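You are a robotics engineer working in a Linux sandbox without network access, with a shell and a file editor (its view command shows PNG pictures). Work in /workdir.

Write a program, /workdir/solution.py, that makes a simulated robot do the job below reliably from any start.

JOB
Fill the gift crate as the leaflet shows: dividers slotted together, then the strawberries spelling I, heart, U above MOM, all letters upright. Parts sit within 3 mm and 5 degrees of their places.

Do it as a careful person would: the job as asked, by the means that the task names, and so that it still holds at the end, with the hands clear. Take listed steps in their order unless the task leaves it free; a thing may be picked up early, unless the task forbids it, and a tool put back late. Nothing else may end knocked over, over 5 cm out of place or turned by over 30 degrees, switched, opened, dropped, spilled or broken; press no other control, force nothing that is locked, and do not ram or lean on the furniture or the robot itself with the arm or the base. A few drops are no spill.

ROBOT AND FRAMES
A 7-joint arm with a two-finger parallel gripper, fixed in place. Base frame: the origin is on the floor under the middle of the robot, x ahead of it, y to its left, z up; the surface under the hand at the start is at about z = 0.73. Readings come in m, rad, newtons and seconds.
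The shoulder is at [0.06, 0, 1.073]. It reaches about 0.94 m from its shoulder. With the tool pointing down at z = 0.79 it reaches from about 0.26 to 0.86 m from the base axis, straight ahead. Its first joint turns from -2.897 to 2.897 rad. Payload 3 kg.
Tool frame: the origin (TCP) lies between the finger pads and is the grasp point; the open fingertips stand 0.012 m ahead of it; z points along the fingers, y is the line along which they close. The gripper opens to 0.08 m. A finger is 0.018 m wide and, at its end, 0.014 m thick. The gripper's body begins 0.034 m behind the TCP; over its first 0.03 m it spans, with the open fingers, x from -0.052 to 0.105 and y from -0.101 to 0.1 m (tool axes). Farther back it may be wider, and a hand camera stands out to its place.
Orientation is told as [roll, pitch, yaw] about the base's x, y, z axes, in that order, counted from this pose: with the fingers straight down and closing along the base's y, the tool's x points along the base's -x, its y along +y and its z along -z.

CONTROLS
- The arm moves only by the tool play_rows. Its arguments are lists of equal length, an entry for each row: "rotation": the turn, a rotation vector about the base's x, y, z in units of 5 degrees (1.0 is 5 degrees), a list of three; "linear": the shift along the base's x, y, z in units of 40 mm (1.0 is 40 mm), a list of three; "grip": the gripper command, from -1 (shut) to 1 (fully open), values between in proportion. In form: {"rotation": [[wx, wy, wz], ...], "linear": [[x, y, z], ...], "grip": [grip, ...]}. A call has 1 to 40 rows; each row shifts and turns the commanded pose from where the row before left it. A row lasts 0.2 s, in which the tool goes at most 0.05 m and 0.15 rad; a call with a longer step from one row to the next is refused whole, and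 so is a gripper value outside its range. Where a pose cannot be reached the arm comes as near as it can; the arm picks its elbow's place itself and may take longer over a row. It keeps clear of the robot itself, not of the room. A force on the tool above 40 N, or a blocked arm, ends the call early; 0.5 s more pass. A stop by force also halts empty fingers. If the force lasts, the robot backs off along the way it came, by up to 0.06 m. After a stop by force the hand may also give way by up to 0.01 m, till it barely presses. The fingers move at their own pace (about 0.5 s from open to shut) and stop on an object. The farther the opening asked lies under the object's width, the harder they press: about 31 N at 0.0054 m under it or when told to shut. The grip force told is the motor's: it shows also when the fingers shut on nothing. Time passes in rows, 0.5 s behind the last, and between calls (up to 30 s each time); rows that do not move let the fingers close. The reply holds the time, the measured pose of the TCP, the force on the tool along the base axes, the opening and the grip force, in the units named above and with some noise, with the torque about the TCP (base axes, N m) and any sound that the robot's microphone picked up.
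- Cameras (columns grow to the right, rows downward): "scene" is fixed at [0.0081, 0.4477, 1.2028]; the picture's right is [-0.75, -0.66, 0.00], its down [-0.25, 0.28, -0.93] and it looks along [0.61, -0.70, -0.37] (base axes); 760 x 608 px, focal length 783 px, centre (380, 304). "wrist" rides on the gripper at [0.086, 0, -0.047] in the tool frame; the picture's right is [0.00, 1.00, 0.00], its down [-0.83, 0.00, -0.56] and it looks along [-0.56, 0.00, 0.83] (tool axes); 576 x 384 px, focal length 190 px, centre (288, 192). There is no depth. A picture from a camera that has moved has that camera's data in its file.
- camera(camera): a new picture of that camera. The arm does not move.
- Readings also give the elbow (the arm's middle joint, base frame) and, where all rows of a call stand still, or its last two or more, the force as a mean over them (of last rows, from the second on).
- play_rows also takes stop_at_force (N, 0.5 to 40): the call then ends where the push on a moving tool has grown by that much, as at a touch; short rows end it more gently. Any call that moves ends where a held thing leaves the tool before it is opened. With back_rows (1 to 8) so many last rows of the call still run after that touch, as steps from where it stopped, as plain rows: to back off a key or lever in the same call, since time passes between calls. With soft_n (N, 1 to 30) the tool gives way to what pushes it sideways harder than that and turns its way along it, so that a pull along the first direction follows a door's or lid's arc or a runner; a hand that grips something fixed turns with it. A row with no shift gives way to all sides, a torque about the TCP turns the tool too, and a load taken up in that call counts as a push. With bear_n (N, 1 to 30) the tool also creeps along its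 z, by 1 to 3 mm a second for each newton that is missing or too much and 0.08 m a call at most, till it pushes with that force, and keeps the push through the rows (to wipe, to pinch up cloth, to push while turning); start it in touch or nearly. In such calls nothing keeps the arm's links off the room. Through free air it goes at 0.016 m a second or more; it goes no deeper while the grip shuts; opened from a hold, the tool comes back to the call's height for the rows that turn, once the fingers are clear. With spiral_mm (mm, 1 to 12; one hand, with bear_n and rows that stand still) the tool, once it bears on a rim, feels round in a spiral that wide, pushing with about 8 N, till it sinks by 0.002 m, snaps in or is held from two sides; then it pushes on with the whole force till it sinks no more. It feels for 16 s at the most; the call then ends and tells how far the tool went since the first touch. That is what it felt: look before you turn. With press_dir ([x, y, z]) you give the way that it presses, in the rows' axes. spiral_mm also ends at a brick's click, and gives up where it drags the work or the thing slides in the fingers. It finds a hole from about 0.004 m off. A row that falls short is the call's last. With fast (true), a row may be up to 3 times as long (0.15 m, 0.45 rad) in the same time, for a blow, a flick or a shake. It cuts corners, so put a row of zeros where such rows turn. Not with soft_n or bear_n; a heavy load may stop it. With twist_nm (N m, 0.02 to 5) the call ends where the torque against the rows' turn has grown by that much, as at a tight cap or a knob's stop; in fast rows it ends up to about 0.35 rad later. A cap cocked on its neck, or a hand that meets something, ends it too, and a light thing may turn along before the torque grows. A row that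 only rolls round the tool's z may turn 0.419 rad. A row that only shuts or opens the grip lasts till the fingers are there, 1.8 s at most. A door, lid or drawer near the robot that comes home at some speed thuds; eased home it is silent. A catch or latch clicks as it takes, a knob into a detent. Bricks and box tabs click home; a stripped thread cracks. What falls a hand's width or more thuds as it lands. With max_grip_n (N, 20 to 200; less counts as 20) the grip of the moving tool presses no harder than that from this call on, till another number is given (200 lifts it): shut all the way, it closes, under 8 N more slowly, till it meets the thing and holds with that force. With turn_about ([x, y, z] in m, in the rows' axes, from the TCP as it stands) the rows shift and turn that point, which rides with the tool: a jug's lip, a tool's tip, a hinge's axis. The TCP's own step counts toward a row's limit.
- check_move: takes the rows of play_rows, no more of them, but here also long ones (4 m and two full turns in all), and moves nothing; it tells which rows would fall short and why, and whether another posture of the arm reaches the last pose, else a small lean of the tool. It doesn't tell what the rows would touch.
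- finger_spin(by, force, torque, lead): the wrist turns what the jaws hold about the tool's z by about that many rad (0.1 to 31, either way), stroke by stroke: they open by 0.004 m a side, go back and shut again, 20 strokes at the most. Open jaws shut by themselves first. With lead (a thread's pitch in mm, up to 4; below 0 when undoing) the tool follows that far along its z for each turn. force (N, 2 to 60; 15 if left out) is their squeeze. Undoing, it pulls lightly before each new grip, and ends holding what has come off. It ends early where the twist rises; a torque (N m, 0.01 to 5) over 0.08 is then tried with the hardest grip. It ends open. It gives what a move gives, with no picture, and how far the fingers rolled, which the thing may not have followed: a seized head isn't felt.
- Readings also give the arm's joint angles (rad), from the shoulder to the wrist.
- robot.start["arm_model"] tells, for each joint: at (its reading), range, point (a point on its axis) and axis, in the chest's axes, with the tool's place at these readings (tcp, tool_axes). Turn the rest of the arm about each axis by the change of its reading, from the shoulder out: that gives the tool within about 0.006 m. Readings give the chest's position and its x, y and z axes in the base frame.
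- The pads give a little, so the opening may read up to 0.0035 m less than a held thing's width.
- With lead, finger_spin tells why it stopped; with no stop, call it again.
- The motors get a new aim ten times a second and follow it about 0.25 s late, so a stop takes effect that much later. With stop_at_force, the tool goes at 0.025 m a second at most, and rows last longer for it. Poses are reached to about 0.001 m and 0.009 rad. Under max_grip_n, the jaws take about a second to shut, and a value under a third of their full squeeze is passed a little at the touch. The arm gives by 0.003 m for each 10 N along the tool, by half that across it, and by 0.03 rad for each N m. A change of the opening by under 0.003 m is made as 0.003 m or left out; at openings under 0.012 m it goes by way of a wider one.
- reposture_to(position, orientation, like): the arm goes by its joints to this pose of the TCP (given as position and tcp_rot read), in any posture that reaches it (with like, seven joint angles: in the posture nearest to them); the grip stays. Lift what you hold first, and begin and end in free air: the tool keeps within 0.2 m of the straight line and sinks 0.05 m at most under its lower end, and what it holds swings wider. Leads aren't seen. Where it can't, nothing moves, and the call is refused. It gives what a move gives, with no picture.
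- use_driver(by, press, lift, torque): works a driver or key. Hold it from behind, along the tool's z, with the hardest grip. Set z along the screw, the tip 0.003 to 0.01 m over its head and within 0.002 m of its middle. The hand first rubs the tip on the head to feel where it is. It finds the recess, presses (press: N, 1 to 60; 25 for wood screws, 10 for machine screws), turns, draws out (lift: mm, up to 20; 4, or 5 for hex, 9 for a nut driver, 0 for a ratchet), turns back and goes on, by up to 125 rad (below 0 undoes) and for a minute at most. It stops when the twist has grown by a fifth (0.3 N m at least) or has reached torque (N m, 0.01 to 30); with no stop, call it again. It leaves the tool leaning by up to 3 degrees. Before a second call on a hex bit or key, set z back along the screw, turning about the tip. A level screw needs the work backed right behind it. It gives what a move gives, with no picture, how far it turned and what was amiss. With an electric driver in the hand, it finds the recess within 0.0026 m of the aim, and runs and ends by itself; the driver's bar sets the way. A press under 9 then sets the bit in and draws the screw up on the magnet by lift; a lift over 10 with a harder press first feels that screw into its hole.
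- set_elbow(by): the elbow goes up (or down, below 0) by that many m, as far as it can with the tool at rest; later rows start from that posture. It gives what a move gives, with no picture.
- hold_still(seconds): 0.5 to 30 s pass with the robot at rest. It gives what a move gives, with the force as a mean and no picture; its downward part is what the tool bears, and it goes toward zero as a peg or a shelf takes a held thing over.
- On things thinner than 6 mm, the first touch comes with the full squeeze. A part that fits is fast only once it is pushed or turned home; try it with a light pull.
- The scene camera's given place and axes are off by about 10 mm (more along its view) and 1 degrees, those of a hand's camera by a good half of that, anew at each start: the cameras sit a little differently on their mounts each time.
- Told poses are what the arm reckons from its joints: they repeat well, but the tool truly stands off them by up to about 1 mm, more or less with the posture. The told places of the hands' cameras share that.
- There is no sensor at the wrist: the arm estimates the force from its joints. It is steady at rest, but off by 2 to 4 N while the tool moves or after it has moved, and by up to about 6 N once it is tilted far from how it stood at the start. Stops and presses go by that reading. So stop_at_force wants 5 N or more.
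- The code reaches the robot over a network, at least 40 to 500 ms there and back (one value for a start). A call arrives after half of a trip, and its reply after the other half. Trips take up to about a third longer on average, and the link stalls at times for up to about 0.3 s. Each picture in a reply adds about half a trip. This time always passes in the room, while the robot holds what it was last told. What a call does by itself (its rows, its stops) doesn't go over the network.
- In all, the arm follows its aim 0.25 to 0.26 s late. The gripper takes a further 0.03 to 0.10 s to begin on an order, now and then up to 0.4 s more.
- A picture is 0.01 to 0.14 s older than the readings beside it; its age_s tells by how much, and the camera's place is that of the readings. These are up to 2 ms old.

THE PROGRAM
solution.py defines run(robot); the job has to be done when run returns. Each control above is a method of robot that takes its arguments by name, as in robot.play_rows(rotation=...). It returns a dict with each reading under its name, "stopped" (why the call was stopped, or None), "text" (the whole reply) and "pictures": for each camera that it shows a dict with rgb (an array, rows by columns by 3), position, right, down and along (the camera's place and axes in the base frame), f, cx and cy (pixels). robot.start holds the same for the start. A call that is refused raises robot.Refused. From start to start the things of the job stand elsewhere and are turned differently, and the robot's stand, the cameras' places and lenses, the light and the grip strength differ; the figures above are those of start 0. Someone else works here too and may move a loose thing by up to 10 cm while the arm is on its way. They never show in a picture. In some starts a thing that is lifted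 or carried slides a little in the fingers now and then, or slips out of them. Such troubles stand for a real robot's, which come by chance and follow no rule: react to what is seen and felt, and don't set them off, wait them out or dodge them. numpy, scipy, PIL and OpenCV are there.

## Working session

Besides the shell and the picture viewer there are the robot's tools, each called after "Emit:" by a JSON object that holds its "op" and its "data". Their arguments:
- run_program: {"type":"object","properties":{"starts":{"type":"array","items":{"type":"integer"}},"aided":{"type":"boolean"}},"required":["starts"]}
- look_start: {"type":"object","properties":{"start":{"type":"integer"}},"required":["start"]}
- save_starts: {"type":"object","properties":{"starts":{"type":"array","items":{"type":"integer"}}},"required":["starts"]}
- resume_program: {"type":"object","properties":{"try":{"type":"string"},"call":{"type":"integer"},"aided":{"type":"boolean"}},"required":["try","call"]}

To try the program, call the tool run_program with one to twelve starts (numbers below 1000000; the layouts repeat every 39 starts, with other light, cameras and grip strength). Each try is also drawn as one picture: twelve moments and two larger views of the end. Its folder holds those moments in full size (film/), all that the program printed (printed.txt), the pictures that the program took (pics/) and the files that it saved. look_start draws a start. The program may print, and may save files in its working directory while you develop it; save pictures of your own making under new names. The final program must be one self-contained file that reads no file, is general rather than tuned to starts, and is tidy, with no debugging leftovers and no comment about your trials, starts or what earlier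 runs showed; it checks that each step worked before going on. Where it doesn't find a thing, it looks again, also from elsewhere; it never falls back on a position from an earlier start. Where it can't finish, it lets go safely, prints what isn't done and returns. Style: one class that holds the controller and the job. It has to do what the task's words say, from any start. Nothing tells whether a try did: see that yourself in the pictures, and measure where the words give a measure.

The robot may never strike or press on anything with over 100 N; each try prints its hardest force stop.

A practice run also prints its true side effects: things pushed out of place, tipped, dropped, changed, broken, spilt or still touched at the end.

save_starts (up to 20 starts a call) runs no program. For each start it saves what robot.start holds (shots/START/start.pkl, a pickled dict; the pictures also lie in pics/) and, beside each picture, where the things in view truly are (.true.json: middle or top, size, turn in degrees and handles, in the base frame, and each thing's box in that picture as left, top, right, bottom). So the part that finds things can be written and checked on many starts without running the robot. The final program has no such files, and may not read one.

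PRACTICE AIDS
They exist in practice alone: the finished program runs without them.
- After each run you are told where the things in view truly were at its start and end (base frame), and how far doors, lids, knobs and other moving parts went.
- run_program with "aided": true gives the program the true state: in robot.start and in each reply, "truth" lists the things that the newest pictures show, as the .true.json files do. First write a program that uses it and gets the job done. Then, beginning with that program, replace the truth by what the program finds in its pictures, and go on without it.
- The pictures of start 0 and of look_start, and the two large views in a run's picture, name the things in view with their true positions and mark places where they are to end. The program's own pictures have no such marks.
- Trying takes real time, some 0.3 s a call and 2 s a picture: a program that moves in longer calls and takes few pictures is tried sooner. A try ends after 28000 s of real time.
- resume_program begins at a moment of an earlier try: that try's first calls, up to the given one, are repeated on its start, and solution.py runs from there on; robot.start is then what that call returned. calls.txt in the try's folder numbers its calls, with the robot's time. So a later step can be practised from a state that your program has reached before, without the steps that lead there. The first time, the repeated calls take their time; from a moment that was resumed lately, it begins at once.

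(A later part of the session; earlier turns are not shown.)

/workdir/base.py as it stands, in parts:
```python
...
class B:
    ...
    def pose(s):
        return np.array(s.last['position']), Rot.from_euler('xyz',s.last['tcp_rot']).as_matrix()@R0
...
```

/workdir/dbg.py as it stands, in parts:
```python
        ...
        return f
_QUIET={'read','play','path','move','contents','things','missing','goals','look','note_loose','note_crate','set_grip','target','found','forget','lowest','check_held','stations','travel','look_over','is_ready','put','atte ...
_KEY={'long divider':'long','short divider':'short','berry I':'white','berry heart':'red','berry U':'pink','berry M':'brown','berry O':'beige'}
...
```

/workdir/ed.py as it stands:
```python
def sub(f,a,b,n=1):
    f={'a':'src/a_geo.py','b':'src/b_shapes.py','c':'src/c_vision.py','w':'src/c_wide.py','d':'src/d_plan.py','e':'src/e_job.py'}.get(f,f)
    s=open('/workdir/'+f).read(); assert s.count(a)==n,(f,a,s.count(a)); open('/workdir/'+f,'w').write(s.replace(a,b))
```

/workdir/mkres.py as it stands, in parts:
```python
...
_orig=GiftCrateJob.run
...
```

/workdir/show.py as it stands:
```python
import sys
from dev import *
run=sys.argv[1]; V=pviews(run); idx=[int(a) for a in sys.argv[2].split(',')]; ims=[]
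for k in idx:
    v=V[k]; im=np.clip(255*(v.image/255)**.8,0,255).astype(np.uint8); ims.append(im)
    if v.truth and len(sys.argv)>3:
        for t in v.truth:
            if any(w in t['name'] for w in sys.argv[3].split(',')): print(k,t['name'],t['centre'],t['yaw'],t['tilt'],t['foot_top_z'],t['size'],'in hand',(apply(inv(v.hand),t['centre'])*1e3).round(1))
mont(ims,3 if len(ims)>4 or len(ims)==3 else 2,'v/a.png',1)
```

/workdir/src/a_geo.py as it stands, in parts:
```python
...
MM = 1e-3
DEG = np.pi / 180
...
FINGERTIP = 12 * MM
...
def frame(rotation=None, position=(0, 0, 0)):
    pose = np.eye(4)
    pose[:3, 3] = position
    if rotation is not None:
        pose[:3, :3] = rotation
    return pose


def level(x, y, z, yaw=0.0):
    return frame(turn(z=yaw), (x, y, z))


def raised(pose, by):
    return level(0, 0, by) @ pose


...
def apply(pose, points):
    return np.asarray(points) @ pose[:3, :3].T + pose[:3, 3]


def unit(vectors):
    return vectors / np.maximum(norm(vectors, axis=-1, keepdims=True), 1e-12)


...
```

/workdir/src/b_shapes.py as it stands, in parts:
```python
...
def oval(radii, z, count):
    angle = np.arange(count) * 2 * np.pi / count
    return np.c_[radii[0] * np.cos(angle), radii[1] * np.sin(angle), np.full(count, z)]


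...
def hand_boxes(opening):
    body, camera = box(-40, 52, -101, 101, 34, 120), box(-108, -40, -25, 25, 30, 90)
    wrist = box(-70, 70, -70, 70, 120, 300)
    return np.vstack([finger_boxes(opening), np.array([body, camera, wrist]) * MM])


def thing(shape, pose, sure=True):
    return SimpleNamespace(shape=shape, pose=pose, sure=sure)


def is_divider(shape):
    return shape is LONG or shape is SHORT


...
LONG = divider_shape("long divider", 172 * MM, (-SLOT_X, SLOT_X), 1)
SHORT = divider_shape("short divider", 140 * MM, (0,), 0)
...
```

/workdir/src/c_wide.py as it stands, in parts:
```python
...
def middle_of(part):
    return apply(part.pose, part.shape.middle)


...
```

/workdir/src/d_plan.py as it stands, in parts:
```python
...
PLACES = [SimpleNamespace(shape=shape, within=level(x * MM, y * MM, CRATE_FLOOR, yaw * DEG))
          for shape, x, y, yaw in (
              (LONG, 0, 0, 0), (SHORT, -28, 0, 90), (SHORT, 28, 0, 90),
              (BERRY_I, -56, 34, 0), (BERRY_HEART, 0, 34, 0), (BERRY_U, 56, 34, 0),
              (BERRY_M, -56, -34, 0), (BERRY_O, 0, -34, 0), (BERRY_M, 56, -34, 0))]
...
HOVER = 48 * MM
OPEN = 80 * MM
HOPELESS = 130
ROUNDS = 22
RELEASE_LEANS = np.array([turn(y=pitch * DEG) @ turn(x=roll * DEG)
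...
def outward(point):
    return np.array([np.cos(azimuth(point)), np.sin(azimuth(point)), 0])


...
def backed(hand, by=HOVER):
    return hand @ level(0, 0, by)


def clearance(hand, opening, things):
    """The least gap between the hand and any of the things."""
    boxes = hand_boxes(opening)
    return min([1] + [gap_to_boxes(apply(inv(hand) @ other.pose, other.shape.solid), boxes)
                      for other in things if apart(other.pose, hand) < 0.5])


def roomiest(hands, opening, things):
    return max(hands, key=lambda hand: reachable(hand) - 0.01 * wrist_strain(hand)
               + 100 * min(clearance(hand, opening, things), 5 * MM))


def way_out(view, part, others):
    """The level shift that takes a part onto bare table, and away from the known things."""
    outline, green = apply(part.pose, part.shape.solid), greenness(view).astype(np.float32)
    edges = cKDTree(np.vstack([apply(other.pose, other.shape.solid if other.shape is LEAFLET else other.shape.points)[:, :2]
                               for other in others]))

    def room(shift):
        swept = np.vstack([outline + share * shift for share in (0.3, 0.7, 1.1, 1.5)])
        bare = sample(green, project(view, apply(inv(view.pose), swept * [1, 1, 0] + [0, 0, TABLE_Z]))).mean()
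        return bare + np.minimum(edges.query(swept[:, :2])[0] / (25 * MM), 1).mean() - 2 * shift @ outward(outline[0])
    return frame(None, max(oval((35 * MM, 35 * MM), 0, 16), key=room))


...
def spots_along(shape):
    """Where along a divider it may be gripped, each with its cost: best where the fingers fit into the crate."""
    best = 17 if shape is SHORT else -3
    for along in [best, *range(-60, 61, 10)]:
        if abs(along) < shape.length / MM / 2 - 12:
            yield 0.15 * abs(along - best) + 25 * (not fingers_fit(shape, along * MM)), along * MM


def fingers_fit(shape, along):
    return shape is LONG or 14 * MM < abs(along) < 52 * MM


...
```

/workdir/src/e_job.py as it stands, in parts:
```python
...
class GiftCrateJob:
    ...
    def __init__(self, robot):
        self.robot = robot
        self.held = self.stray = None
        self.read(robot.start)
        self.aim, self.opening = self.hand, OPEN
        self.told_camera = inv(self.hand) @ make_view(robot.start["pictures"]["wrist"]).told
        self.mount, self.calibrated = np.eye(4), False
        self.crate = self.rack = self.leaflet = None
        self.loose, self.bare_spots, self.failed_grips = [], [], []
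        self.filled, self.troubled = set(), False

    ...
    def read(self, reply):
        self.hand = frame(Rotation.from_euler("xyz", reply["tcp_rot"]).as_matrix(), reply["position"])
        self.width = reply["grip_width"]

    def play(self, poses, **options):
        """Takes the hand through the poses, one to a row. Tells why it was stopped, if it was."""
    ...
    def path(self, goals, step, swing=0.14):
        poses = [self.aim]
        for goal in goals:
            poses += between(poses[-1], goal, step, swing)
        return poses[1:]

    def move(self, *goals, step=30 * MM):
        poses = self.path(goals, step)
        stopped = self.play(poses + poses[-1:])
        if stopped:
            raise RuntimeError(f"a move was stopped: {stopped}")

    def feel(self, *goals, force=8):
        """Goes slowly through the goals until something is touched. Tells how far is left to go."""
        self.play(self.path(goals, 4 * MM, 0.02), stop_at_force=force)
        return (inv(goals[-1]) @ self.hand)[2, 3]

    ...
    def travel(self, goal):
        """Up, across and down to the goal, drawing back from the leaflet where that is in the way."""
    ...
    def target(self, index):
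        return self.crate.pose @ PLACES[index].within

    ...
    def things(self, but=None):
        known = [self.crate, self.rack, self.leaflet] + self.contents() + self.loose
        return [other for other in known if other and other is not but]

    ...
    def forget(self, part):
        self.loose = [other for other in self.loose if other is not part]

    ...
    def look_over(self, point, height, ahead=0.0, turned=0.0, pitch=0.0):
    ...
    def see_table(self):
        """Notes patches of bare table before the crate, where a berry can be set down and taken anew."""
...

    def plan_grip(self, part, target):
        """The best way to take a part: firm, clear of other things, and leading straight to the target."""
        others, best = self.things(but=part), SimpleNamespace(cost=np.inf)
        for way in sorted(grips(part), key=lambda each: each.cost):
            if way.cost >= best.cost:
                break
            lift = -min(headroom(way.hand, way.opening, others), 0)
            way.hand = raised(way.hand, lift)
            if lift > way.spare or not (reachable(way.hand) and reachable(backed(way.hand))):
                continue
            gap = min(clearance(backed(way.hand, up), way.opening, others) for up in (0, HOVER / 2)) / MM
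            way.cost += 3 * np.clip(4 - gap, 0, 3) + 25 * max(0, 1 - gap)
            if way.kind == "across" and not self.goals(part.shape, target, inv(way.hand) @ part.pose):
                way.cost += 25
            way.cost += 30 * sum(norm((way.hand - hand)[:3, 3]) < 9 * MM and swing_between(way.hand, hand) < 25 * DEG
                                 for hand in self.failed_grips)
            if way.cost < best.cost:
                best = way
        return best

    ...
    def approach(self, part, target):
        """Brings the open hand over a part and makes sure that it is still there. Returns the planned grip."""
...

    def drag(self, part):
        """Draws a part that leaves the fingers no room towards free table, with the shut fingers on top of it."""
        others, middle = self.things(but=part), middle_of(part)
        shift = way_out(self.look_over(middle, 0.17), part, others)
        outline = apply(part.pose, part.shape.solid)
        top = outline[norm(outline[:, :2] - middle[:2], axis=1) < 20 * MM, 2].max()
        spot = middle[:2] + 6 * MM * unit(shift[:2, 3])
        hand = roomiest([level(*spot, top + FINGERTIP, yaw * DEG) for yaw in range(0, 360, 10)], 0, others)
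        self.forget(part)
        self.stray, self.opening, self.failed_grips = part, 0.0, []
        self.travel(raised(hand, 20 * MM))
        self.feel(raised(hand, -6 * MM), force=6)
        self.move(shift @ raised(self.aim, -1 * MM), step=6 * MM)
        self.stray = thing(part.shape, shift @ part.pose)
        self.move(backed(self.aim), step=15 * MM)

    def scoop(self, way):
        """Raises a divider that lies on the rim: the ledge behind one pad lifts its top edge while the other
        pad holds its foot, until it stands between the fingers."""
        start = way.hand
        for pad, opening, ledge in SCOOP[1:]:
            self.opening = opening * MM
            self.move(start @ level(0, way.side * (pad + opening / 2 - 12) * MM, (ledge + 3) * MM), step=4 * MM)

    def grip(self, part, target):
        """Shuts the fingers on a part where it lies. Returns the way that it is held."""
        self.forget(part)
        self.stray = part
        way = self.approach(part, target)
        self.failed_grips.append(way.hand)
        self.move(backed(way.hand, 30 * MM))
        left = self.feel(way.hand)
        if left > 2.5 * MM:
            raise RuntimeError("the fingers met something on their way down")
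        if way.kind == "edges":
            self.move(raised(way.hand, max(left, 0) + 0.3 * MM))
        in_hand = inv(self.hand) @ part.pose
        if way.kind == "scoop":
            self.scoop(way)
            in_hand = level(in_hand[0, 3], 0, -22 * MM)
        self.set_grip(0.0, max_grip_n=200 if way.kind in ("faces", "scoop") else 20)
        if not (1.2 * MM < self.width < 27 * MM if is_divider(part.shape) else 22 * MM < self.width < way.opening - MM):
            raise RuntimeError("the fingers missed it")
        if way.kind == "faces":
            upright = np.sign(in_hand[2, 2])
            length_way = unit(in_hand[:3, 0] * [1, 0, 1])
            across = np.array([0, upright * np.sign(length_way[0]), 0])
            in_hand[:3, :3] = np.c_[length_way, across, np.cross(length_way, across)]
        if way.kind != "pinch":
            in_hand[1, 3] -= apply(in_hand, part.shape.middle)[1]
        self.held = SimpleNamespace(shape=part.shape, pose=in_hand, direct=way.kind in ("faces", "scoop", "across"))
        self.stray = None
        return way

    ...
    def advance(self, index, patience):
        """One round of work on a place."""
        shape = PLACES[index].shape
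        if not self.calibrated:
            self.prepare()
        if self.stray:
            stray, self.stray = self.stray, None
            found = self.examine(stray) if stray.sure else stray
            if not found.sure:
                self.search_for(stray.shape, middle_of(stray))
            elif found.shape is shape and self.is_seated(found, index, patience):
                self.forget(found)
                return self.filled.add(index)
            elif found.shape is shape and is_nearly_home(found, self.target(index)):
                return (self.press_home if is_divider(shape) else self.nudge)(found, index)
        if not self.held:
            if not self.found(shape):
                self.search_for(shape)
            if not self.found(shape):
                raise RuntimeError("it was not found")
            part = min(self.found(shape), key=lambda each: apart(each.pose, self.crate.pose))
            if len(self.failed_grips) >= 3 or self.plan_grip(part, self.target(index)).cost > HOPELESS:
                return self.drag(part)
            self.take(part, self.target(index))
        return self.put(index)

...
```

Emit:
{"op": "run_program", "data": {"starts": [10,11,13,15,17,18,19,20,22,23], "aided": true}}

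```text
start 10: the program ran to its end; ended at 531 s after 296 calls; force stops 0; side effects: none; picture: runs/025_start10/film.png
truly, at the start (base frame, m): gift crate middle [0.486, 0.467, 0.745], turned -141.0 degrees; long divider middle [0.374, 0.71, 0.75], turned -50.0 degrees; short divider middle [0.312, 0.658, 0.75], turned -50.0 degrees; short divider middle [0.343, 0.684, 0.75], turned -50.0 degrees; white letter strawberry middle [0.768, 0.247, 0.753], turned -31.0 degrees; red heart strawberry middle [0.67, 0.345, 0.753], turned -65.0 degrees; pink letter strawberry middle [0.726, 0.402, 0.752], turned -37.0 degrees; brown letter strawberry middle [0.776, 0.352, 0.753], turned -57.0 degrees; beige letter strawberry middle [0.825, 0.303, 0.753], turned -23.0 degrees; brown letter strawberry middle [0.572, 0.295, 0.749], turned 164.0 degrees
truly, at the end (base frame, m): gift crate middle [0.484, 0.467, 0.745], turned -141.0 degrees; long divider middle [0.483, 0.468, 0.748], turned -141.0 degrees; short divider middle [0.462, 0.45, 0.748], turned -51.0 degrees; short divider middle [0.505, 0.485, 0.748], turned -51.0 degrees; white letter strawberry middle [0.418, 0.46, 0.755], turned 40.0 degrees; red heart strawberry middle [0.462, 0.495, 0.755], turned 39.0 degrees; pink letter strawberry middle [0.504, 0.531, 0.754], turned 40.0 degrees; brown letter strawberry middle [0.549, 0.478, 0.755], turned 39.0 degrees; beige letter strawberry middle [0.503, 0.442, 0.755], turned 39.0 degrees; brown letter strawberry middle [0.461, 0.408, 0.755], turned 39.0 degrees; divider rack middle [0.342, 0.683, 0.738], turned -50.0 degrees; crate leaflet middle [0.73, 0.677, 0.863], turned -54.0 degrees; baking tray middle [0.747, 0.323, 0.735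], turned -45.0 degrees
The crate is filled.
ERR -0,1,0/0 1,-0,0/0 1,0,0/0 0,1,0/1 1,1,0/0 -0,2,0/1 1,2,0/0 -1,2,0/0 1,1,0/0
calls 296 pics 86 cpu 44

start 11: the program ran to its end; ended at 419 s after 206 calls; force stops 0; side effects: none; picture: runs/025_start11/film.png
truly, at the start (base frame, m): gift crate middle [0.514, 0.422, 0.745], turned -121.0 degrees; long divider middle [0.409, 0.667, 0.75], turned -40.0 degrees; short divider middle [0.358, 0.606, 0.75], turned -40.0 degrees; short divider middle [0.384, 0.637, 0.75], turned -40.0 degrees; white letter strawberry middle [0.766, 0.19, 0.753], turned 171.0 degrees; red heart strawberry middle [0.678, 0.31, 0.753], turned -64.0 degrees; pink letter strawberry middle [0.733, 0.368, 0.752], turned -36.0 degrees; brown letter strawberry middle [0.784, 0.319, 0.753], turned -56.0 degrees; beige letter strawberry middle [0.834, 0.271, 0.753], turned -22.0 degrees; brown letter strawberry middle [0.728, 0.262, 0.753], turned -39.0 degrees
truly, at the end (base frame, m): gift crate middle [0.508, 0.42, 0.745], turned -120.0 degrees; long divider middle [0.509, 0.42, 0.748], turned -120.0 degrees; short divider middle [0.523, 0.444, 0.748], turned -31.0 degrees; short divider middle [0.494, 0.396, 0.748], turned -30.0 degrees; white letter strawberry middle [0.567, 0.45, 0.755], turned -121.0 degrees; red heart strawberry middle [0.538, 0.402, 0.755], turned -119.0 degrees; pink letter strawberry middle [0.51, 0.354, 0.754], turned -119.0 degrees; brown letter strawberry middle [0.452, 0.389, 0.755], turned -119.0 degrees; beige letter strawberry middle [0.479, 0.437, 0.755], turned -120.0 degrees; brown letter strawberry middle [0.508, 0.486, 0.755], turned -120.0 degrees; divider rack middle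 [0.384, 0.637, 0.738], turned -40.0 degrees; baking tray middle [0.755, 0.29, 0.735], turned -44.0 degrees; crate leaflet middle [0.753, 0.68, 0.863], turned -48.0 degrees
The crate is filled.
ERR -1,1,0/0 1,0,0/-1 -0,0,0/0 1,1,0/-1 1,-0,0/1 0,-0,0/1 -1,-0,0/0 -0,-1,0/0 -1,0,0/1
calls 206 pics 62 cpu 24

start 13: the program ran to its end; ended at 388 s after 206 calls; force stops 0; side effects: none; picture: runs/025_start13/film.png
truly, at the start (base frame, m): gift crate middle [0.57, 0.439, 0.745], turned -39.0 degrees; long divider middle [0.408, 0.668, 0.75], turned -25.0 degrees; short divider middle [0.375, 0.596, 0.75], turned -25.0 degrees; short divider middle [0.391, 0.632, 0.75], turned -25.0 degrees; white letter strawberry middle [0.779, 0.215, 0.753], turned -31.0 degrees; red heart strawberry middle [0.608, 0.258, 0.749], turned -6.0 degrees; pink letter strawberry middle [0.73, 0.383, 0.752], turned 153.0 degrees; brown letter strawberry middle [0.786, 0.321, 0.753], turned -57.0 degrees; beige letter strawberry middle [0.835, 0.272, 0.753], turned -23.0 degrees; brown letter strawberry middle [0.729, 0.264, 0.753], turned -40.0 degrees; divider rack middle [0.391, 0.632, 0.738], turned -25.0 degrees
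truly, at the end (base frame, m): gift crate middle [0.569, 0.437, 0.745], turned -40.0 degrees; long divider middle [0.569, 0.437, 0.748], turned -40.0 degrees; short divider middle [0.547, 0.454, 0.748], turned -130.0 degrees; short divider middle [0.591, 0.419, 0.748], turned -130.0 degrees; white letter strawberry middle [0.548, 0.5, 0.755], turned -39.0 degrees; red heart strawberry middle [0.591, 0.464, 0.755], turned -38.0 degrees; pink letter strawberry middle [0.635, 0.429, 0.754], turned -40.0 degrees; brown letter strawberry middle [0.59, 0.376, 0.755], turned -39.0 degrees; beige letter strawberry middle [0.547, 0.412, 0.755], turned -39.0 degrees; brown letter strawberry middle [0.505, 0.447, 0.755], turned -39.0 degrees; crate leaflet middle [0.685, 0.683, 0.863], turned -43.0 degrees; baking tray middle [0.756, 0.292, 0.735], turned -45.0 degrees; divider rack middle [0.391, 0.632, 0.738], turned -25.0 degrees
The crate is filled.
ERR -0,0,0/0 -1,-0,0/0 0,-0,0/0 -1,-0,0/1 -1,-0,0/2 -0,1,0/0 1,-0,0/1 -1,-0,0/1 -1,-0,0/1
calls 206 pics 62 cpu 27

start 15: the program ran to its end; ended at 391 s after 221 calls; force stops 0; side effects: none; picture: runs/025_start15/film.png
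truly, at the start (base frame, m): gift crate middle [0.638, -0.136, 0.745], turned -30.0 degrees; long divider middle [0.661, 0.095, 0.75], turned -90.0 degrees; short divider middle [0.581, 0.095, 0.75], turned -90.0 degrees; short divider middle [0.621, 0.095, 0.75], turned -90.0 degrees; white letter strawberry middle [0.598, -0.464, 0.753], turned -76.0 degrees; red heart strawberry middle [0.513, -0.307, 0.749], turned -91.0 degrees; pink letter strawberry middle [0.678, -0.325, 0.752], turned -82.0 degrees; brown letter strawberry middle [0.678, -0.395, 0.753], turned -102.0 degrees; beige letter strawberry middle [0.678, -0.464, 0.753], turned -68.0 degrees; brown letter strawberry middle [0.598, -0.395, 0.753], turned -85.0 degrees
truly, at the end (base frame, m): gift crate middle [0.641, -0.13, 0.745], turned -30.0 degrees; long divider middle [0.64, -0.13, 0.748], turned 150.0 degrees; short divider middle [0.665, -0.145, 0.748], turned -120.0 degrees; short divider middle [0.616, -0.117, 0.748], turned -120.0 degrees; white letter strawberry middle [0.61, -0.073, 0.755], turned -30.0 degrees; red heart strawberry middle [0.658, -0.101, 0.755], turned -29.0 degrees; pink letter strawberry middle [0.707, -0.129, 0.754], turned -29.0 degrees; brown letter strawberry middle [0.576, -0.131, 0.755], turned -30.0 degrees; beige letter strawberry middle [0.625, -0.158, 0.755], turned -30.0 degrees; brown letter strawberry middle [0.672, -0.187, 0.755], turned -30.0 degrees; crate leaflet middle [0.902, -0.14, 0.863], turned -90.0 degrees; divider rack middle [0.622, 0.095, 0.738], turned -90.0 degrees; baking tray middle [0.636, -0.395, 0.735], turned -90.0 degrees
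The crate is filled.
ERR -1,-1,0/0 -1,0,0/0 -1,-0,0/0 1,-1,0/0 0,-1,0/1 1,-1,0/1 0,-0,0/0 0,1,0/0 -1,-1,0/0
calls 221 pics 66 cpu 29

start 17: the program ran to its end; ended at 523 s after 223 calls; force stops 0; side effects: none; picture: runs/025_start17/film.png
truly, at the start (base frame, m): gift crate middle [0.62, -0.203, 0.745], turned -89.0 degrees; long divider middle [0.664, 0.042, 0.75], turned -81.0 degrees; short divider middle [0.585, 0.03, 0.75], turned -81.0 degrees; short divider middle [0.625, 0.036, 0.75], turned -81.0 degrees; white letter strawberry middle [0.517, -0.452, 0.749], turned 143.0 degrees; red heart strawberry middle [0.513, -0.341, 0.749], turned -103.0 degrees; pink letter strawberry middle [0.681, -0.362, 0.752], turned -80.0 degrees; brown letter strawberry middle [0.684, -0.432, 0.753], turned -100.0 degrees; beige letter strawberry middle [0.7, -0.517, 0.753], turned -47.0 degrees; brown letter strawberry middle [0.592, -0.376, 0.753], turned 98.0 degrees; divider rack middle [0.625, 0.036, 0.738], turned -81.0 degrees
truly, at the end (base frame, m): gift crate middle [0.625, -0.204, 0.745], turned -89.0 degrees; long divider middle [0.625, -0.204, 0.748], turned -89.0 degrees; short divider middle [0.625, -0.176, 0.748], turned -179.0 degrees; short divider middle [0.625, -0.232, 0.748], turned -179.0 degrees; white letter strawberry middle [0.658, -0.148, 0.755], turned -88.0 degrees; red heart strawberry middle [0.661, -0.204, 0.755], turned -88.0 degrees; pink letter strawberry middle [0.661, -0.26, 0.754], turned -88.0 degrees; brown letter strawberry middle [0.594, -0.261, 0.755], turned -89.0 degrees; beige letter strawberry middle [0.592, -0.206, 0.755], turned -89.0 degrees; brown letter strawberry middle [0.592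, -0.15, 0.755], turned -88.0 degrees; crate leaflet middle [0.888, -0.229, 0.863], turned -101.0 degrees; baking tray middle [0.642, -0.434, 0.735], turned -88.0 degrees; divider rack middle [0.625, 0.036, 0.738], turned -81.0 degrees
The crate is filled.
ERR 0,0,0/0 0,-0,0/0 -0,0,0/0 1,-1,0/1 1,1,0/1 1,0,0/1 1,1,0/1 1,-0,0/0 0,1,0/0
calls 223 pics 66 cpu 28

start 18: the program ran to its end; ended at 435 s after 207 calls; force stops 0; side effects: none; picture: runs/025_start18/film.png
truly, at the start (base frame, m): gift crate middle [0.544, 0.403, 0.745], turned 64.0 degrees; long divider middle [0.368, 0.645, 0.75], turned -21.0 degrees; short divider middle [0.339, 0.57, 0.75], turned -21.0 degrees; short divider middle [0.353, 0.607, 0.75], turned -21.0 degrees; white letter strawberry middle [0.76, 0.172, 0.753], turned -30.0 degrees; red heart strawberry middle [0.633, 0.256, 0.753], turned 67.0 degrees; pink letter strawberry middle [0.716, 0.327, 0.752], turned -36.0 degrees; brown letter strawberry middle [0.767, 0.278, 0.753], turned -56.0 degrees; beige letter strawberry middle [0.816, 0.229, 0.753], turned -22.0 degrees; brown letter strawberry middle [0.71, 0.221, 0.753], turned -39.0 degrees
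truly, at the end (base frame, m): gift crate middle [0.55, 0.404, 0.745], turned 63.0 degrees; long divider middle [0.549, 0.404, 0.748], turned -117.0 degrees; short divider middle [0.562, 0.429, 0.748], turned -27.0 degrees; short divider middle [0.537, 0.379, 0.748], turned -27.0 degrees; white letter strawberry middle [0.607, 0.438, 0.755], turned -116.0 degrees; red heart strawberry middle [0.581, 0.388, 0.755], turned -115.0 degrees; pink letter strawberry middle [0.557, 0.338, 0.754], turned -116.0 degrees; brown letter strawberry middle [0.496, 0.369, 0.755], turned -116.0 degrees; beige letter strawberry middle [0.521, 0.419, 0.755], turned -117.0 degrees; brown letter strawberry middle [0.545, 0.468, 0.755], turned -116.0 degrees; baking tray middle [0.737, 0.248, 0.735], turned -44.0 degrees; crate leaflet middle [0.731, 0.643, 0.863], turned -44.0 degrees; divider rack middle [0.353, 0.607, 0.738], turned -21.0 degrees
The crate is filled.
ERR 0,-1,0/0 -1,-0,0/0 -0,-0,0/0 -0,0,0/1 0,-0,0/2 -0,1,0/1 1,-1,0/1 -0,0,0/0 -0,1,0/1
calls 207 pics 62 cpu 28

start 19: the program ran to its end; ended at 431 s after 221 calls; force stops 0; side effects: none; picture: runs/025_start19/film.png
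truly, at the start (base frame, m): gift crate middle [0.617, -0.142, 0.745], turned 69.0 degrees; long divider middle [0.667, 0.088, 0.75], turned -113.0 degrees; short divider middle [0.594, 0.119, 0.75], turned -113.0 degrees; short divider middle [0.63, 0.104, 0.75], turned -113.0 degrees; white letter strawberry middle [0.617, -0.464, 0.753], turned -102.0 degrees; red heart strawberry middle [0.599, -0.328, 0.753], turned -110.0 degrees; pink letter strawberry middle [0.697, -0.312, 0.752], turned -164.0 degrees; brown letter strawberry middle [0.693, -0.4, 0.753], turned 155.0 degrees; beige letter strawberry middle [0.692, -0.485, 0.753], turned 92.0 degrees; brown letter strawberry middle [0.517, -0.329, 0.749], turned 8.0 degrees; baking tray middle [0.638, -0.398, 0.735], turned -90.0 degrees
truly, at the end (base frame, m): gift crate middle [0.62, -0.145, 0.745], turned 68.0 degrees; long divider middle [0.62, -0.145, 0.748], turned -112.0 degrees; short divider middle [0.609, -0.171, 0.748], turned 158.0 degrees; short divider middle [0.629, -0.119, 0.748], turned 158.0 degrees; white letter strawberry middle [0.673, -0.107, 0.755], turned -111.0 degrees; red heart strawberry middle [0.653, -0.159, 0.755], turned -112.0 degrees; pink letter strawberry middle [0.631, -0.21, 0.754], turned -111.0 degrees; brown letter strawberry middle [0.569, -0.186, 0.755], turned -112.0 degrees; beige letter strawberry middle [0.59, -0.134, 0.755], turned -109.0 degrees; brown letter strawberry middle [0.611, -0.082, 0.755], turned -112.0 degrees; crate leaflet middle [0.914, -0.15, 0.863], turned -95.0 degrees; divider rack middle [0.63, 0.104, 0.738], turned -113.0 degrees; baking tray middle [0.638, -0.398, 0.735], turned -90.0 degrees
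The crate is filled.
ERR 0,-0,0/0 -1,-1,0/0 -0,-0,0/0 1,-0,0/1 1,1,0/0 0,-0,0/1 1,1,0/0 1,1,0/3 1,1,0/0
calls 221 pics 66 cpu 29

start 20: the program ran to its end; ended at 449 s after 241 calls; force stops 0; side effects: none; picture: runs/025_start20/film.png
truly, at the start (base frame, m): gift crate middle [0.585, -0.188, 0.745], turned -135.0 degrees; long divider middle [0.661, 0.045, 0.75], turned -90.0 degrees; short divider middle [0.581, 0.045, 0.75], turned -90.0 degrees; short divider middle [0.621, 0.045, 0.75], turned -90.0 degrees; white letter strawberry middle [0.526, -0.396, 0.749], turned -3.0 degrees; red heart strawberry middle [0.6, -0.386, 0.753], turned -115.0 degrees; pink letter strawberry middle [0.68, -0.393, 0.752], turned -87.0 degrees; brown letter strawberry middle [0.673, -0.463, 0.753], turned -107.0 degrees; beige letter strawberry middle [0.689, -0.531, 0.753], turned 99.0 degrees; brown letter strawberry middle [0.586, -0.462, 0.753], turned -1.0 degrees; divider rack middle [0.621, 0.045, 0.738], turned -90.0 degrees
truly, at the end (base frame, m): gift crate middle [0.591, -0.187, 0.745], turned -136.0 degrees; long divider middle [0.591, -0.187, 0.748], turned -136.0 degrees; short divider middle [0.611, -0.167, 0.748], turned 134.0 degrees; short divider middle [0.571, -0.207, 0.748], turned 134.0 degrees; white letter strawberry middle [0.656, -0.172, 0.755], turned -137.0 degrees; red heart strawberry middle [0.616, -0.213, 0.755], turned -136.0 degrees; pink letter strawberry middle [0.575, -0.251, 0.754], turned -135.0 degrees; brown letter strawberry middle [0.529, -0.202, 0.755], turned -136.0 degrees; beige letter strawberry middle [0.569, -0.163, 0.755], turned -135.0 degrees; brown letter strawberry middle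 [0.608, -0.125, 0.755], turned -136.0 degrees; divider rack middle [0.622, 0.045, 0.738], turned -90.0 degrees; crate leaflet middle [0.901, -0.163, 0.863], turned -93.0 degrees; baking tray middle [0.632, -0.459, 0.735], turned -96.0 degrees
The crate is filled.
ERR -0,-0,0/0 -0,0,0/0 0,-0,0/0 -1,-1,0/-1 0,1,0/0 -0,-0,0/1 1,0,0/0 -1,0,0/1 -1,1,0/0
calls 241 pics 72 cpu 30

start 22: the program ran to its end; ended at 426 s after 232 calls; force stops 0; side effects: none; picture: runs/025_start22/film.png
truly, at the start (base frame, m): gift crate middle [0.446, 0.487, 0.745], turned -125.0 degrees; long divider middle [0.342, 0.672, 0.75], turned -51.0 degrees; short divider middle [0.28, 0.622, 0.75], turned -51.0 degrees; short divider middle [0.311, 0.647, 0.75], turned -51.0 degrees; white letter strawberry middle [0.7, 0.226, 0.753], turned -37.0 degrees; red heart strawberry middle [0.658, 0.296, 0.753], turned 43.0 degrees; pink letter strawberry middle [0.674, 0.385, 0.752], turned -43.0 degrees; brown letter strawberry middle [0.718, 0.331, 0.753], turned -63.0 degrees; beige letter strawberry middle [0.762, 0.277, 0.753], turned -29.0 degrees; brown letter strawberry middle [0.588, 0.205, 0.749], turned -79.0 degrees; divider rack middle [0.311, 0.647, 0.738], turned -51.0 degrees
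truly, at the end (base frame, m): gift crate middle [0.444, 0.489, 0.745], turned -125.0 degrees; long divider middle [0.444, 0.489, 0.748], turned -125.0 degrees; short divider middle [0.461, 0.512, 0.748], turned -35.0 degrees; short divider middle [0.428, 0.466, 0.748], turned -35.0 degrees; white letter strawberry middle [0.383, 0.463, 0.755], turned 57.0 degrees; red heart strawberry middle [0.416, 0.509, 0.755], turned 55.0 degrees; pink letter strawberry middle [0.449, 0.555, 0.754], turned 56.0 degrees; brown letter strawberry middle [0.439, 0.425, 0.755], turned 56.0 degrees; beige letter strawberry middle [0.471, 0.47, 0.755], turned 55.0 degrees; brown letter strawberry middle [0.504, 0.515, 0.755], turned 56.0 degrees; divider rack middle [0.311, 0.647, 0.738], turned -51.0 degrees; crate leaflet middle [0.664, 0.65, 0.863], turned -49.0 degrees; baking tray middle [0.686, 0.305, 0.735], turned -51.0 degrees
berry I: it is no longer where it was
The crate is filled.
ERR -0,0,0/0 -0,0,0/0 -1,-1,0/0 -0,0,0/2 0,-1,0/0 1,-1,0/1 1,0,0/1 -0,-0,0/0 -0,-1,0/1
calls 232 pics 72 cpu 32

start 23: the program ran to its end; ended at 531 s after 289 calls; force stops 0; side effects: none; picture: runs/025_start23/film.png
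truly, at the start (base frame, m): gift crate middle [0.57, -0.15, 0.745], turned -12.0 degrees; long divider middle [0.661, 0.095, 0.75], turned -90.0 degrees; short divider middle [0.581, 0.095, 0.75], turned -90.0 degrees; short divider middle [0.621, 0.095, 0.75], turned -90.0 degrees; white letter strawberry middle [0.512, -0.408, 0.749], turned -154.0 degrees; red heart strawberry middle [0.608, -0.334, 0.753], turned -107.0 degrees; pink letter strawberry middle [0.687, -0.329, 0.752], turned -79.0 degrees; brown letter strawberry middle [0.691, -0.4, 0.753], turned -99.0 degrees; beige letter strawberry middle [0.72, -0.474, 0.753], turned -66.0 degrees; brown letter strawberry middle [0.623, -0.442, 0.753], turned -167.0 degrees; divider rack middle [0.621, 0.095, 0.738], turned -90.0 degrees
truly, at the end (base frame, m): gift crate middle [0.57, -0.15, 0.745], turned -12.0 degrees; long divider middle [0.642, 0.088, 0.744], turned -90.0 degrees; short divider middle [0.582, 0.094, 0.75], turned -90.0 degrees; short divider middle [0.623, 0.094, 0.75], turned -90.0 degrees; white letter strawberry middle [0.512, -0.408, 0.749], turned -154.0 degrees; red heart strawberry middle [0.608, -0.334, 0.753], turned -107.0 degrees; pink letter strawberry middle [0.687, -0.329, 0.752], turned -79.0 degrees; brown letter strawberry middle [0.691, -0.4, 0.753], turned -99.0 degrees; beige letter strawberry middle [0.72, -0.474, 0.753], turned -66.0 degrees; brown letter strawberry middle [0.623, -0.442, 0.753], turned -167.0 degrees; divider rack middle [0.622, 0.094, 0.738], turned -90.0 degrees; crate leaflet middle [0.889, -0.147, 0.863], turned -87.0 degrees
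long divider: it slipped out of the fingers
long divider: the fingers met something on their way down
long divider: the fingers met something on their way down
long divider: the fingers met something on their way down
long divider: the fingers met something on their way down
long divider: the fingers met something on their way down
long divider: the fingers met something on their way down
long divider: the fingers met something on their way down
long divider: the fingers met something on their way down
long divider: the fingers met something on their way down
long divider: the fingers met something on their way down
long divider: the fingers met something on their way down
long divider: the fingers met something on their way down
long divider: the fingers met something on their way down
long divider: the fingers met something on their way down
long divider: the fingers met something on their way down
long divider: the fingers met something on their way down
Not in place: long divider, short divider, short divider, berry I, berry heart, berry U, berry M, berry O, berry M.
ERR 21,248,2/-78t70 241,11,2/12 241,67,2/12 53,-299,-6/-142 75,-207,-2/-95 96,-186,-2/-67 226,-186,-2/-87 214,-253,-2/-54 114,-186,-2/-87
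calls 289 pics 99 cpu 59
```

View /workdir/runs/025_start10/film.png

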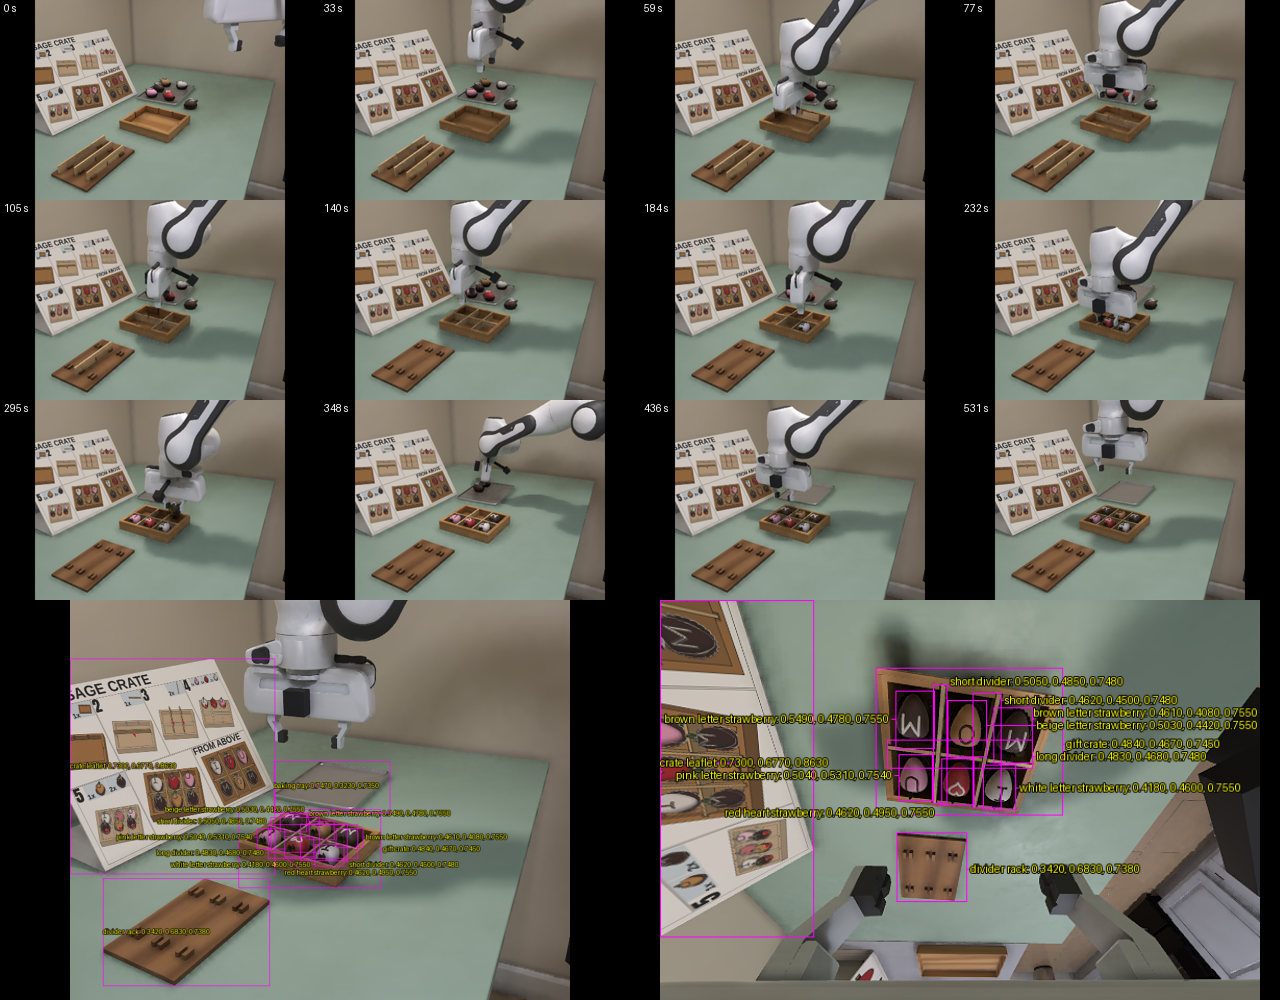

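```bash
cd /workdir; ./tr.sh 025_start23 0 45 | cut -c1-170
```

```text
180
0/0 run()
0/0 fill(0)
0/0 prepare()
2/0 calibrate()
14/6 = None[1.4, 3.9, 4.4, -0.2, 0.4, 0.1]
18/8 search_for(long)
20/9 see_dividers (long<659 97 737> q0.75, short<579 96 737> q0.75)
22/10 see_dividers (long<660 96 737> q0.78, short<620 96 737> q0.83, short<580 96 737> q0.91)
22/10 plan_grip faces c0 o22 <660 93 761 y90 t0>
22/10 grip(long<660 96 737 y90 t0> q0.78, <570 -148 735 y-11 t0>)
22/10 plan_grip faces c0 o22 <660 93 761 y90 t0>
24/11 see_part long<660 95 738 y90 t0> q0.94 TRUTH d[-0.4, 0.7, 0.2] tilt0 dyaw0
24/11 plan_grip faces c0 o22 <660 92 762 y90 t0>
27/11 = -0.0002
29/11 insert_divider(0)
30/11 #30 t55 play_rows rows 17 -> [642.3, 44.4, 805.3] y70 w0 gf27 F[1.0, 3.0, -0.0] stopped in row 5: the held thing left the tool; the commande
30/11 !! aim_at: ('it slipped out of the fingers')
30/11 !! insert_divider: ('it slipped out of the fingers')
30/11 search_for(long, [0.644, 0.048, 0.793])
36/14 see_dividers (short<620 96 737> q0.89, short<580 95 737> q0.83)
42/17 plan_grip edges c67 o36 <638 80 751 y89 t0>
42/17 grip(long<650 90 740 y89 t70> q0.90 e0.90 m1.00, <570 -148 735 y-11 t0>)
42/17 plan_grip edges c67 o36 <638 80 751 y89 t0>
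44/18 see_part long<650 90 740 y89 t70> q0.90 e0.90 m1.00 TRUTH d[-0.2, 0.6, 0.6] tilt68 dyaw1
44/18 plan_grip edges c67 o36 <638 80 751 y89 t0>
47/18 = 0.0229
47/18 !! grip: ('the fingers met something on their way down')
47/18 !! take: ('the fingers met something on their way down')
54/21 is_seated False off 248.6mm 101.2deg rel [29.6, 250.5, 5.0, 101.3]
54/21 plan_grip edges c68 o36 <639 110 751 y89 t0>
54/21 grip(long<650 90 740 y89 t69> q0.91 e0.91 m1.00, <570 -148 735 y-11 t0>)
54/21 plan_grip edges c68 o36 <639 110 751 y89 t0>
56/22 see_part long<650 90 740 y89 t69> q0.91 e0.91 m1.00 TRUTH d[-0.0, 0.7, 0.4] tilt68 dyaw1
56/22 plan_grip edges c68 o36 <639 110 751 y89 t0>
59/22 = 0.0228
59/22 !! grip: ('the fingers met something on their way down')
59/22 !! take: ('the fingers met something on their way down')
66/25 is_seated False off 248.6mm 101.3deg rel [29.6, 250.4, 4.9, 101.3]
66/25 plan_grip edges c69 o36 <639 110 751 y-90 t0>
66/25 grip(long<650 90 740 y89 t69> q0.92 e0.92 m1.00, <570 -148 735 y-11 t0>)
66/25 plan_grip edges c69 o36 <639 110 751 y-90 t0>
68/26 see_part long<650 90 740 y89 t69> q0.92 e0.92 m1.00 TRUTH d[0.0, 0.7, 0.3] tilt68 dyaw1
68/26 plan_grip edges c69 o36 <639 110 751 y-90 t0>
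71/26 = 0.0227
71/26 !! grip: ('the fingers met something on their way down')
```

```bash
cd /workdir; python show.py 025_start23 15,16,17,18 long,short | head -4; grep -A8 -m3 'drag' runs/025_start23/trace.txt | cut -c1-150 | head -24
```

```text
15 long divider [0.639, 0.09, 0.744] -91.0 68 [0.738, 0.751] [0.172, 0.004, 0.024] in hand [  1.3   0.6 -95.7]
15 short divider [0.581, 0.095, 0.75] -90.0 0 [0.738, 0.762] [0.14, 0.004, 0.024] in hand [-22.3 -52.6 -89.8]
15 short divider [0.621, 0.095, 0.75] -90.0 0 [0.738, 0.762] [0.14, 0.004, 0.024] in hand [ -9.3 -14.8 -89.8]
16 long divider [0.639, 0.09, 0.744] -91.0 68 [0.738, 0.751] [0.172, 0.004, 0.024] in hand [ -0.4  -0.5 -95.6]
    drag(long divider<650.3 90.5 740.0 y89.5 t70.0> q0.89 e0.89 m0.99)
      #79 t141 play_rows rows 15 -> [639.0, 90.9, 900.3] y8.9 w80.0 gf0 F[0.0, 2.0, -2.0]  
      #80 PIC 30
      #81 t143 play_rows rows 5 -> [641.7, 85.2, 781.7] y19.9 w0.0 gf25 F[0.0, 1.0, -2.0]  
      feel(<641.4 85.1 756.2 y20.0 t0.0>)
        #82 t145 play_rows rows 7 -> [642.1, 85.8, 762.1] y19.9 w0.0 gf24 F[-1.0, 1.0, -0.0] stopped in row 7: the force on the tool changed by as muc
      = 0.0059
      #83 t147 play_rows rows 7 -> [654.0, 52.8, 761.4] y19.9 w0.0 gf24 F[2.0, 2.0, -2.0]  
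      #84 t149 play_rows rows 5 -> [654.6, 53.3, 809.1] y19.9 w0.0 gf25 F[-1.0, 2.0, 1.0]  
--
    drag(long divider<651.3 90.6 740.3 y-89.7 t72.2> q0.87 e0.87 m1.00)
      #127 t230 play_rows rows 15 -> [639.6, 90.6, 900.2] y8.8 w79.8 gf0 F[0.0, 2.0, -1.0]  
      #128 PIC 46
      #129 t233 play_rows rows 6 -> [641.9, 84.9, 781.0] y30.0 w0.0 gf26 F[-0.0, 2.0, -0.0]  
      feel(<642.2 85.0 755.6 y30.0 t0.0>)
        #130 t235 play_rows rows 7 -> [642.5, 85.6, 762.2] y29.9 w0.0 gf26 F[-0.0, 2.0, 1.0] stopped in row 7: the force on the tool changed by as muc
      = 0.0066
      #131 t237 play_rows rows 7 -> [655.1, 52.1, 761.0] y29.9 w0.0 gf27 F[-0.0, 5.0, -0.0]  
      #132 t238 play_rows rows 5 -> [654.9, 52.0, 808.6] y29.9 w0.0 gf26 F[1.0, 3.0, -1.0]  
--
    drag(long divider<651.6 90.1 740.0 y-89.7 t72.5> q0.87 e0.87 m0.99)
      #175 t320 play_rows rows 15 -> [639.7, 90.1, 899.9] y9.0 w80.0 gf0 F[1.0, 2.0, -2.0]  
      #176 PIC 62
      #177 t322 play_rows rows 6 -> [642.5, 84.5, 780.8] y30.2 w0.0 gf25 F[1.0, 2.0, 0.0]  
```

View /workdir/v/a.png

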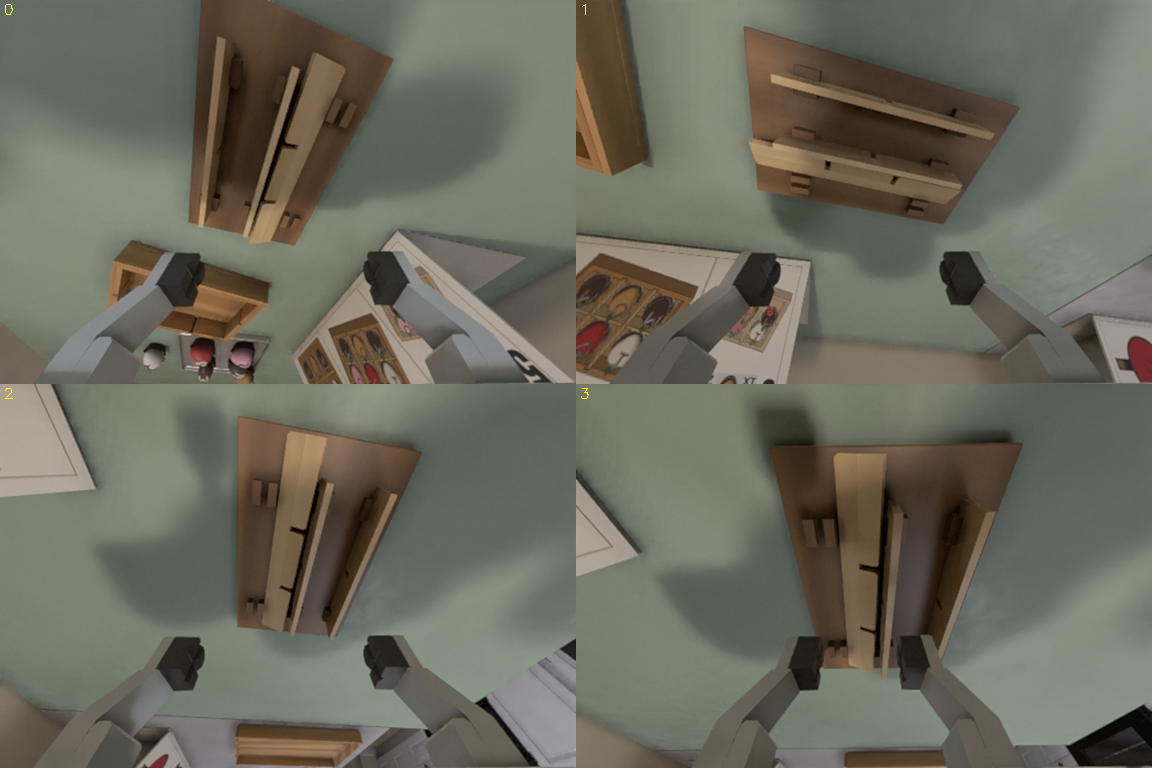

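```bash
cd /workdir; cat > e5.py <<'E'
from ed import sub
sub('d','''def clearance(hand, opening, things):
    """The least gap between the hand and any of the things."""
    boxes = hand_boxes(opening)
''','''def clearance(hand, opening, things, approach=0.0):
    """The least gap between the hand and any of the things, also over this much of its straight approach."""
    boxes = hand_boxes(opening) + [[0, 0, 0], [0, 0, approach]]
''')
sub('e','''            gap = min(clearance(backed(way.hand, up), way.opening, others) for up in (0, HOVER / 2)) / MM
            way.cost += 3 * np.clip(4 - gap, 0, 3) + 25 * max(0, 1 - gap)
''','''            gap = clearance(way.hand, way.opening, others, HOVER) / MM
            way.cost += 3 * np.clip(4 - gap, 0, 3) + 25 * max(0, 1 - gap) + 50 * max(0, -0.5 - gap)
''')
sub('d','''    best = 17 if shape is SHORT else -3
    for along in [best, *range(-60, 61, 10)]:
        if abs(along) < shape.length / MM / 2 - 12:
            yield 0.15 * abs(along - best) + 25 * (not fingers_fit(shape, along * MM)), along * MM
''','''    best, end = 17 if shape is SHORT else -3, shape.length / MM / 2 - 3
    for along in [best, *np.linspace(-end, end, 17)]:
        yield 0.15 * abs(along - best) + 25 * (not fingers_fit(shape, along * MM)), along * MM
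''')
sub('d','''    return shape is LONG or 14 * MM < abs(along) < 52 * MM''','''    return abs(along) < 65 * MM if shape is LONG else 14 * MM < abs(along) < 52 * MM''')
sub('d','''def way_out(view, part, others):
    """The level shift that takes a part onto bare table, and away from the known things."""
''','''def way_out(view, part, others, tried):
    """The level shift that takes a part onto bare table and away from the known things, unlike those tried.
    A divider that doesn't lie flat is only drawn lengthwise."""
''')
sub('d','''        return bare + np.minimum(edges.query(swept[:, :2])[0] / (25 * MM), 1).mean() - 2 * shift @ outward(outline[0])
    return frame(None, max(oval((35 * MM, 35 * MM), 0, 16), key=room))
''','''        return (bare + np.minimum(edges.query(swept[:, :2])[0] / (25 * MM), 1).mean() - 2 * shift @ outward(outline[0])
                - 0.5 * sum(norm(shift - each) < 20 * MM for each in tried))

    if is_divider(part.shape) and np.ptp(outline[:, 2]) > 7 * MM:
        return max((side * 35 * MM * unit(part.pose[:3, 0] * [1, 1, 0]) for side in (1, -1)), key=room)
    return max(oval((35 * MM, 35 * MM), 0, 16), key=room)
''')
s=open('src/e_job.py').read()
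a=s.index('    def drag(self'); b=s.index('    def scoop(')
s=s[:a]+'''    def drag(self, part):
        """Draws a part that leaves the fingers no room towards free table, with the shut fingers on top of it."""
        others, middle = self.things(but=part), middle_of(part)
        shift = way_out(self.look_over(middle, 0.17), part, others, self.drags)
        outline = apply(part.pose, part.shape.solid)
        top = outline[norm(outline[:, :2] - middle[:2], axis=1) < 20 * MM, 2].max()
        hand = roomiest([level(*(middle + share * shift + aside)[:2], top + FINGERTIP, yaw * DEG)
                         for share in (0, 0.2) for aside in oval((4 * MM, 4 * MM), 0, 4) for yaw in range(0, 360, 10)],
                        0, others)
        self.forget(part)
        self.drags.append(shift)
        self.stray, self.opening, self.grip_limit = part, 0.0, GRIP_LIMIT + 90
        self.travel(raised(hand, 20 * MM))
        self.feel(raised(hand, -10 * MM), force=6)
        self.stray = thing(part.shape, frame(None, shift) @ part.pose)
        self.play(self.path([frame(None, shift) @ self.aim], 3 * MM), bear_n=6)
        self.aim = self.hand
        self.move(backed(self.aim), step=15 * MM)

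'''+s[b:]
open('src/e_job.py','w').write(s)
sub('d','HOPELESS = 130\n','GRIP_LIMIT = 130\n')
sub('e','''        self.loose, self.bare_spots, self.failed_grips = [], [], []
''','''        self.loose, self.bare_spots = [], []
        self.start_afresh()
''')
sub('e','''    def plan_grip(self''','''    def start_afresh(self):
        """Forgets the grips and drags that didn't help. The limit tells how poor a grip is still worth trying."""
        self.failed_grips, self.drags, self.grip_limit = [], [], GRIP_LIMIT

    def plan_grip(self''')
sub('e','''        self.failed_grips.append(way.hand)
''','''        self.failed_grips.append(way.hand)
        self.grip_limit -= 45
''')
sub('e','''        self.failed_grips = []
''','''        self.start_afresh()
''',3)
sub('e','''            if len(self.failed_grips) >= 3 or self.plan_grip(part, self.target(index)).cost > HOPELESS:''','''            if self.plan_grip(part, self.target(index)).cost > self.grip_limit:''')
sub('dbg.py',"'put','attempt'","'put','start_afresh','attempt'")
E
python e5.py; cat > exp/g23.py <<'E'
def experiment(j):
    j.stray=thing(LONG,level(.64,.09,.74,90*DEG)); j.see_table(); PLACES[3:]=[]; _orig(j)
E
python mkres.py 025_start23 42 g23
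```

```text
ok
```

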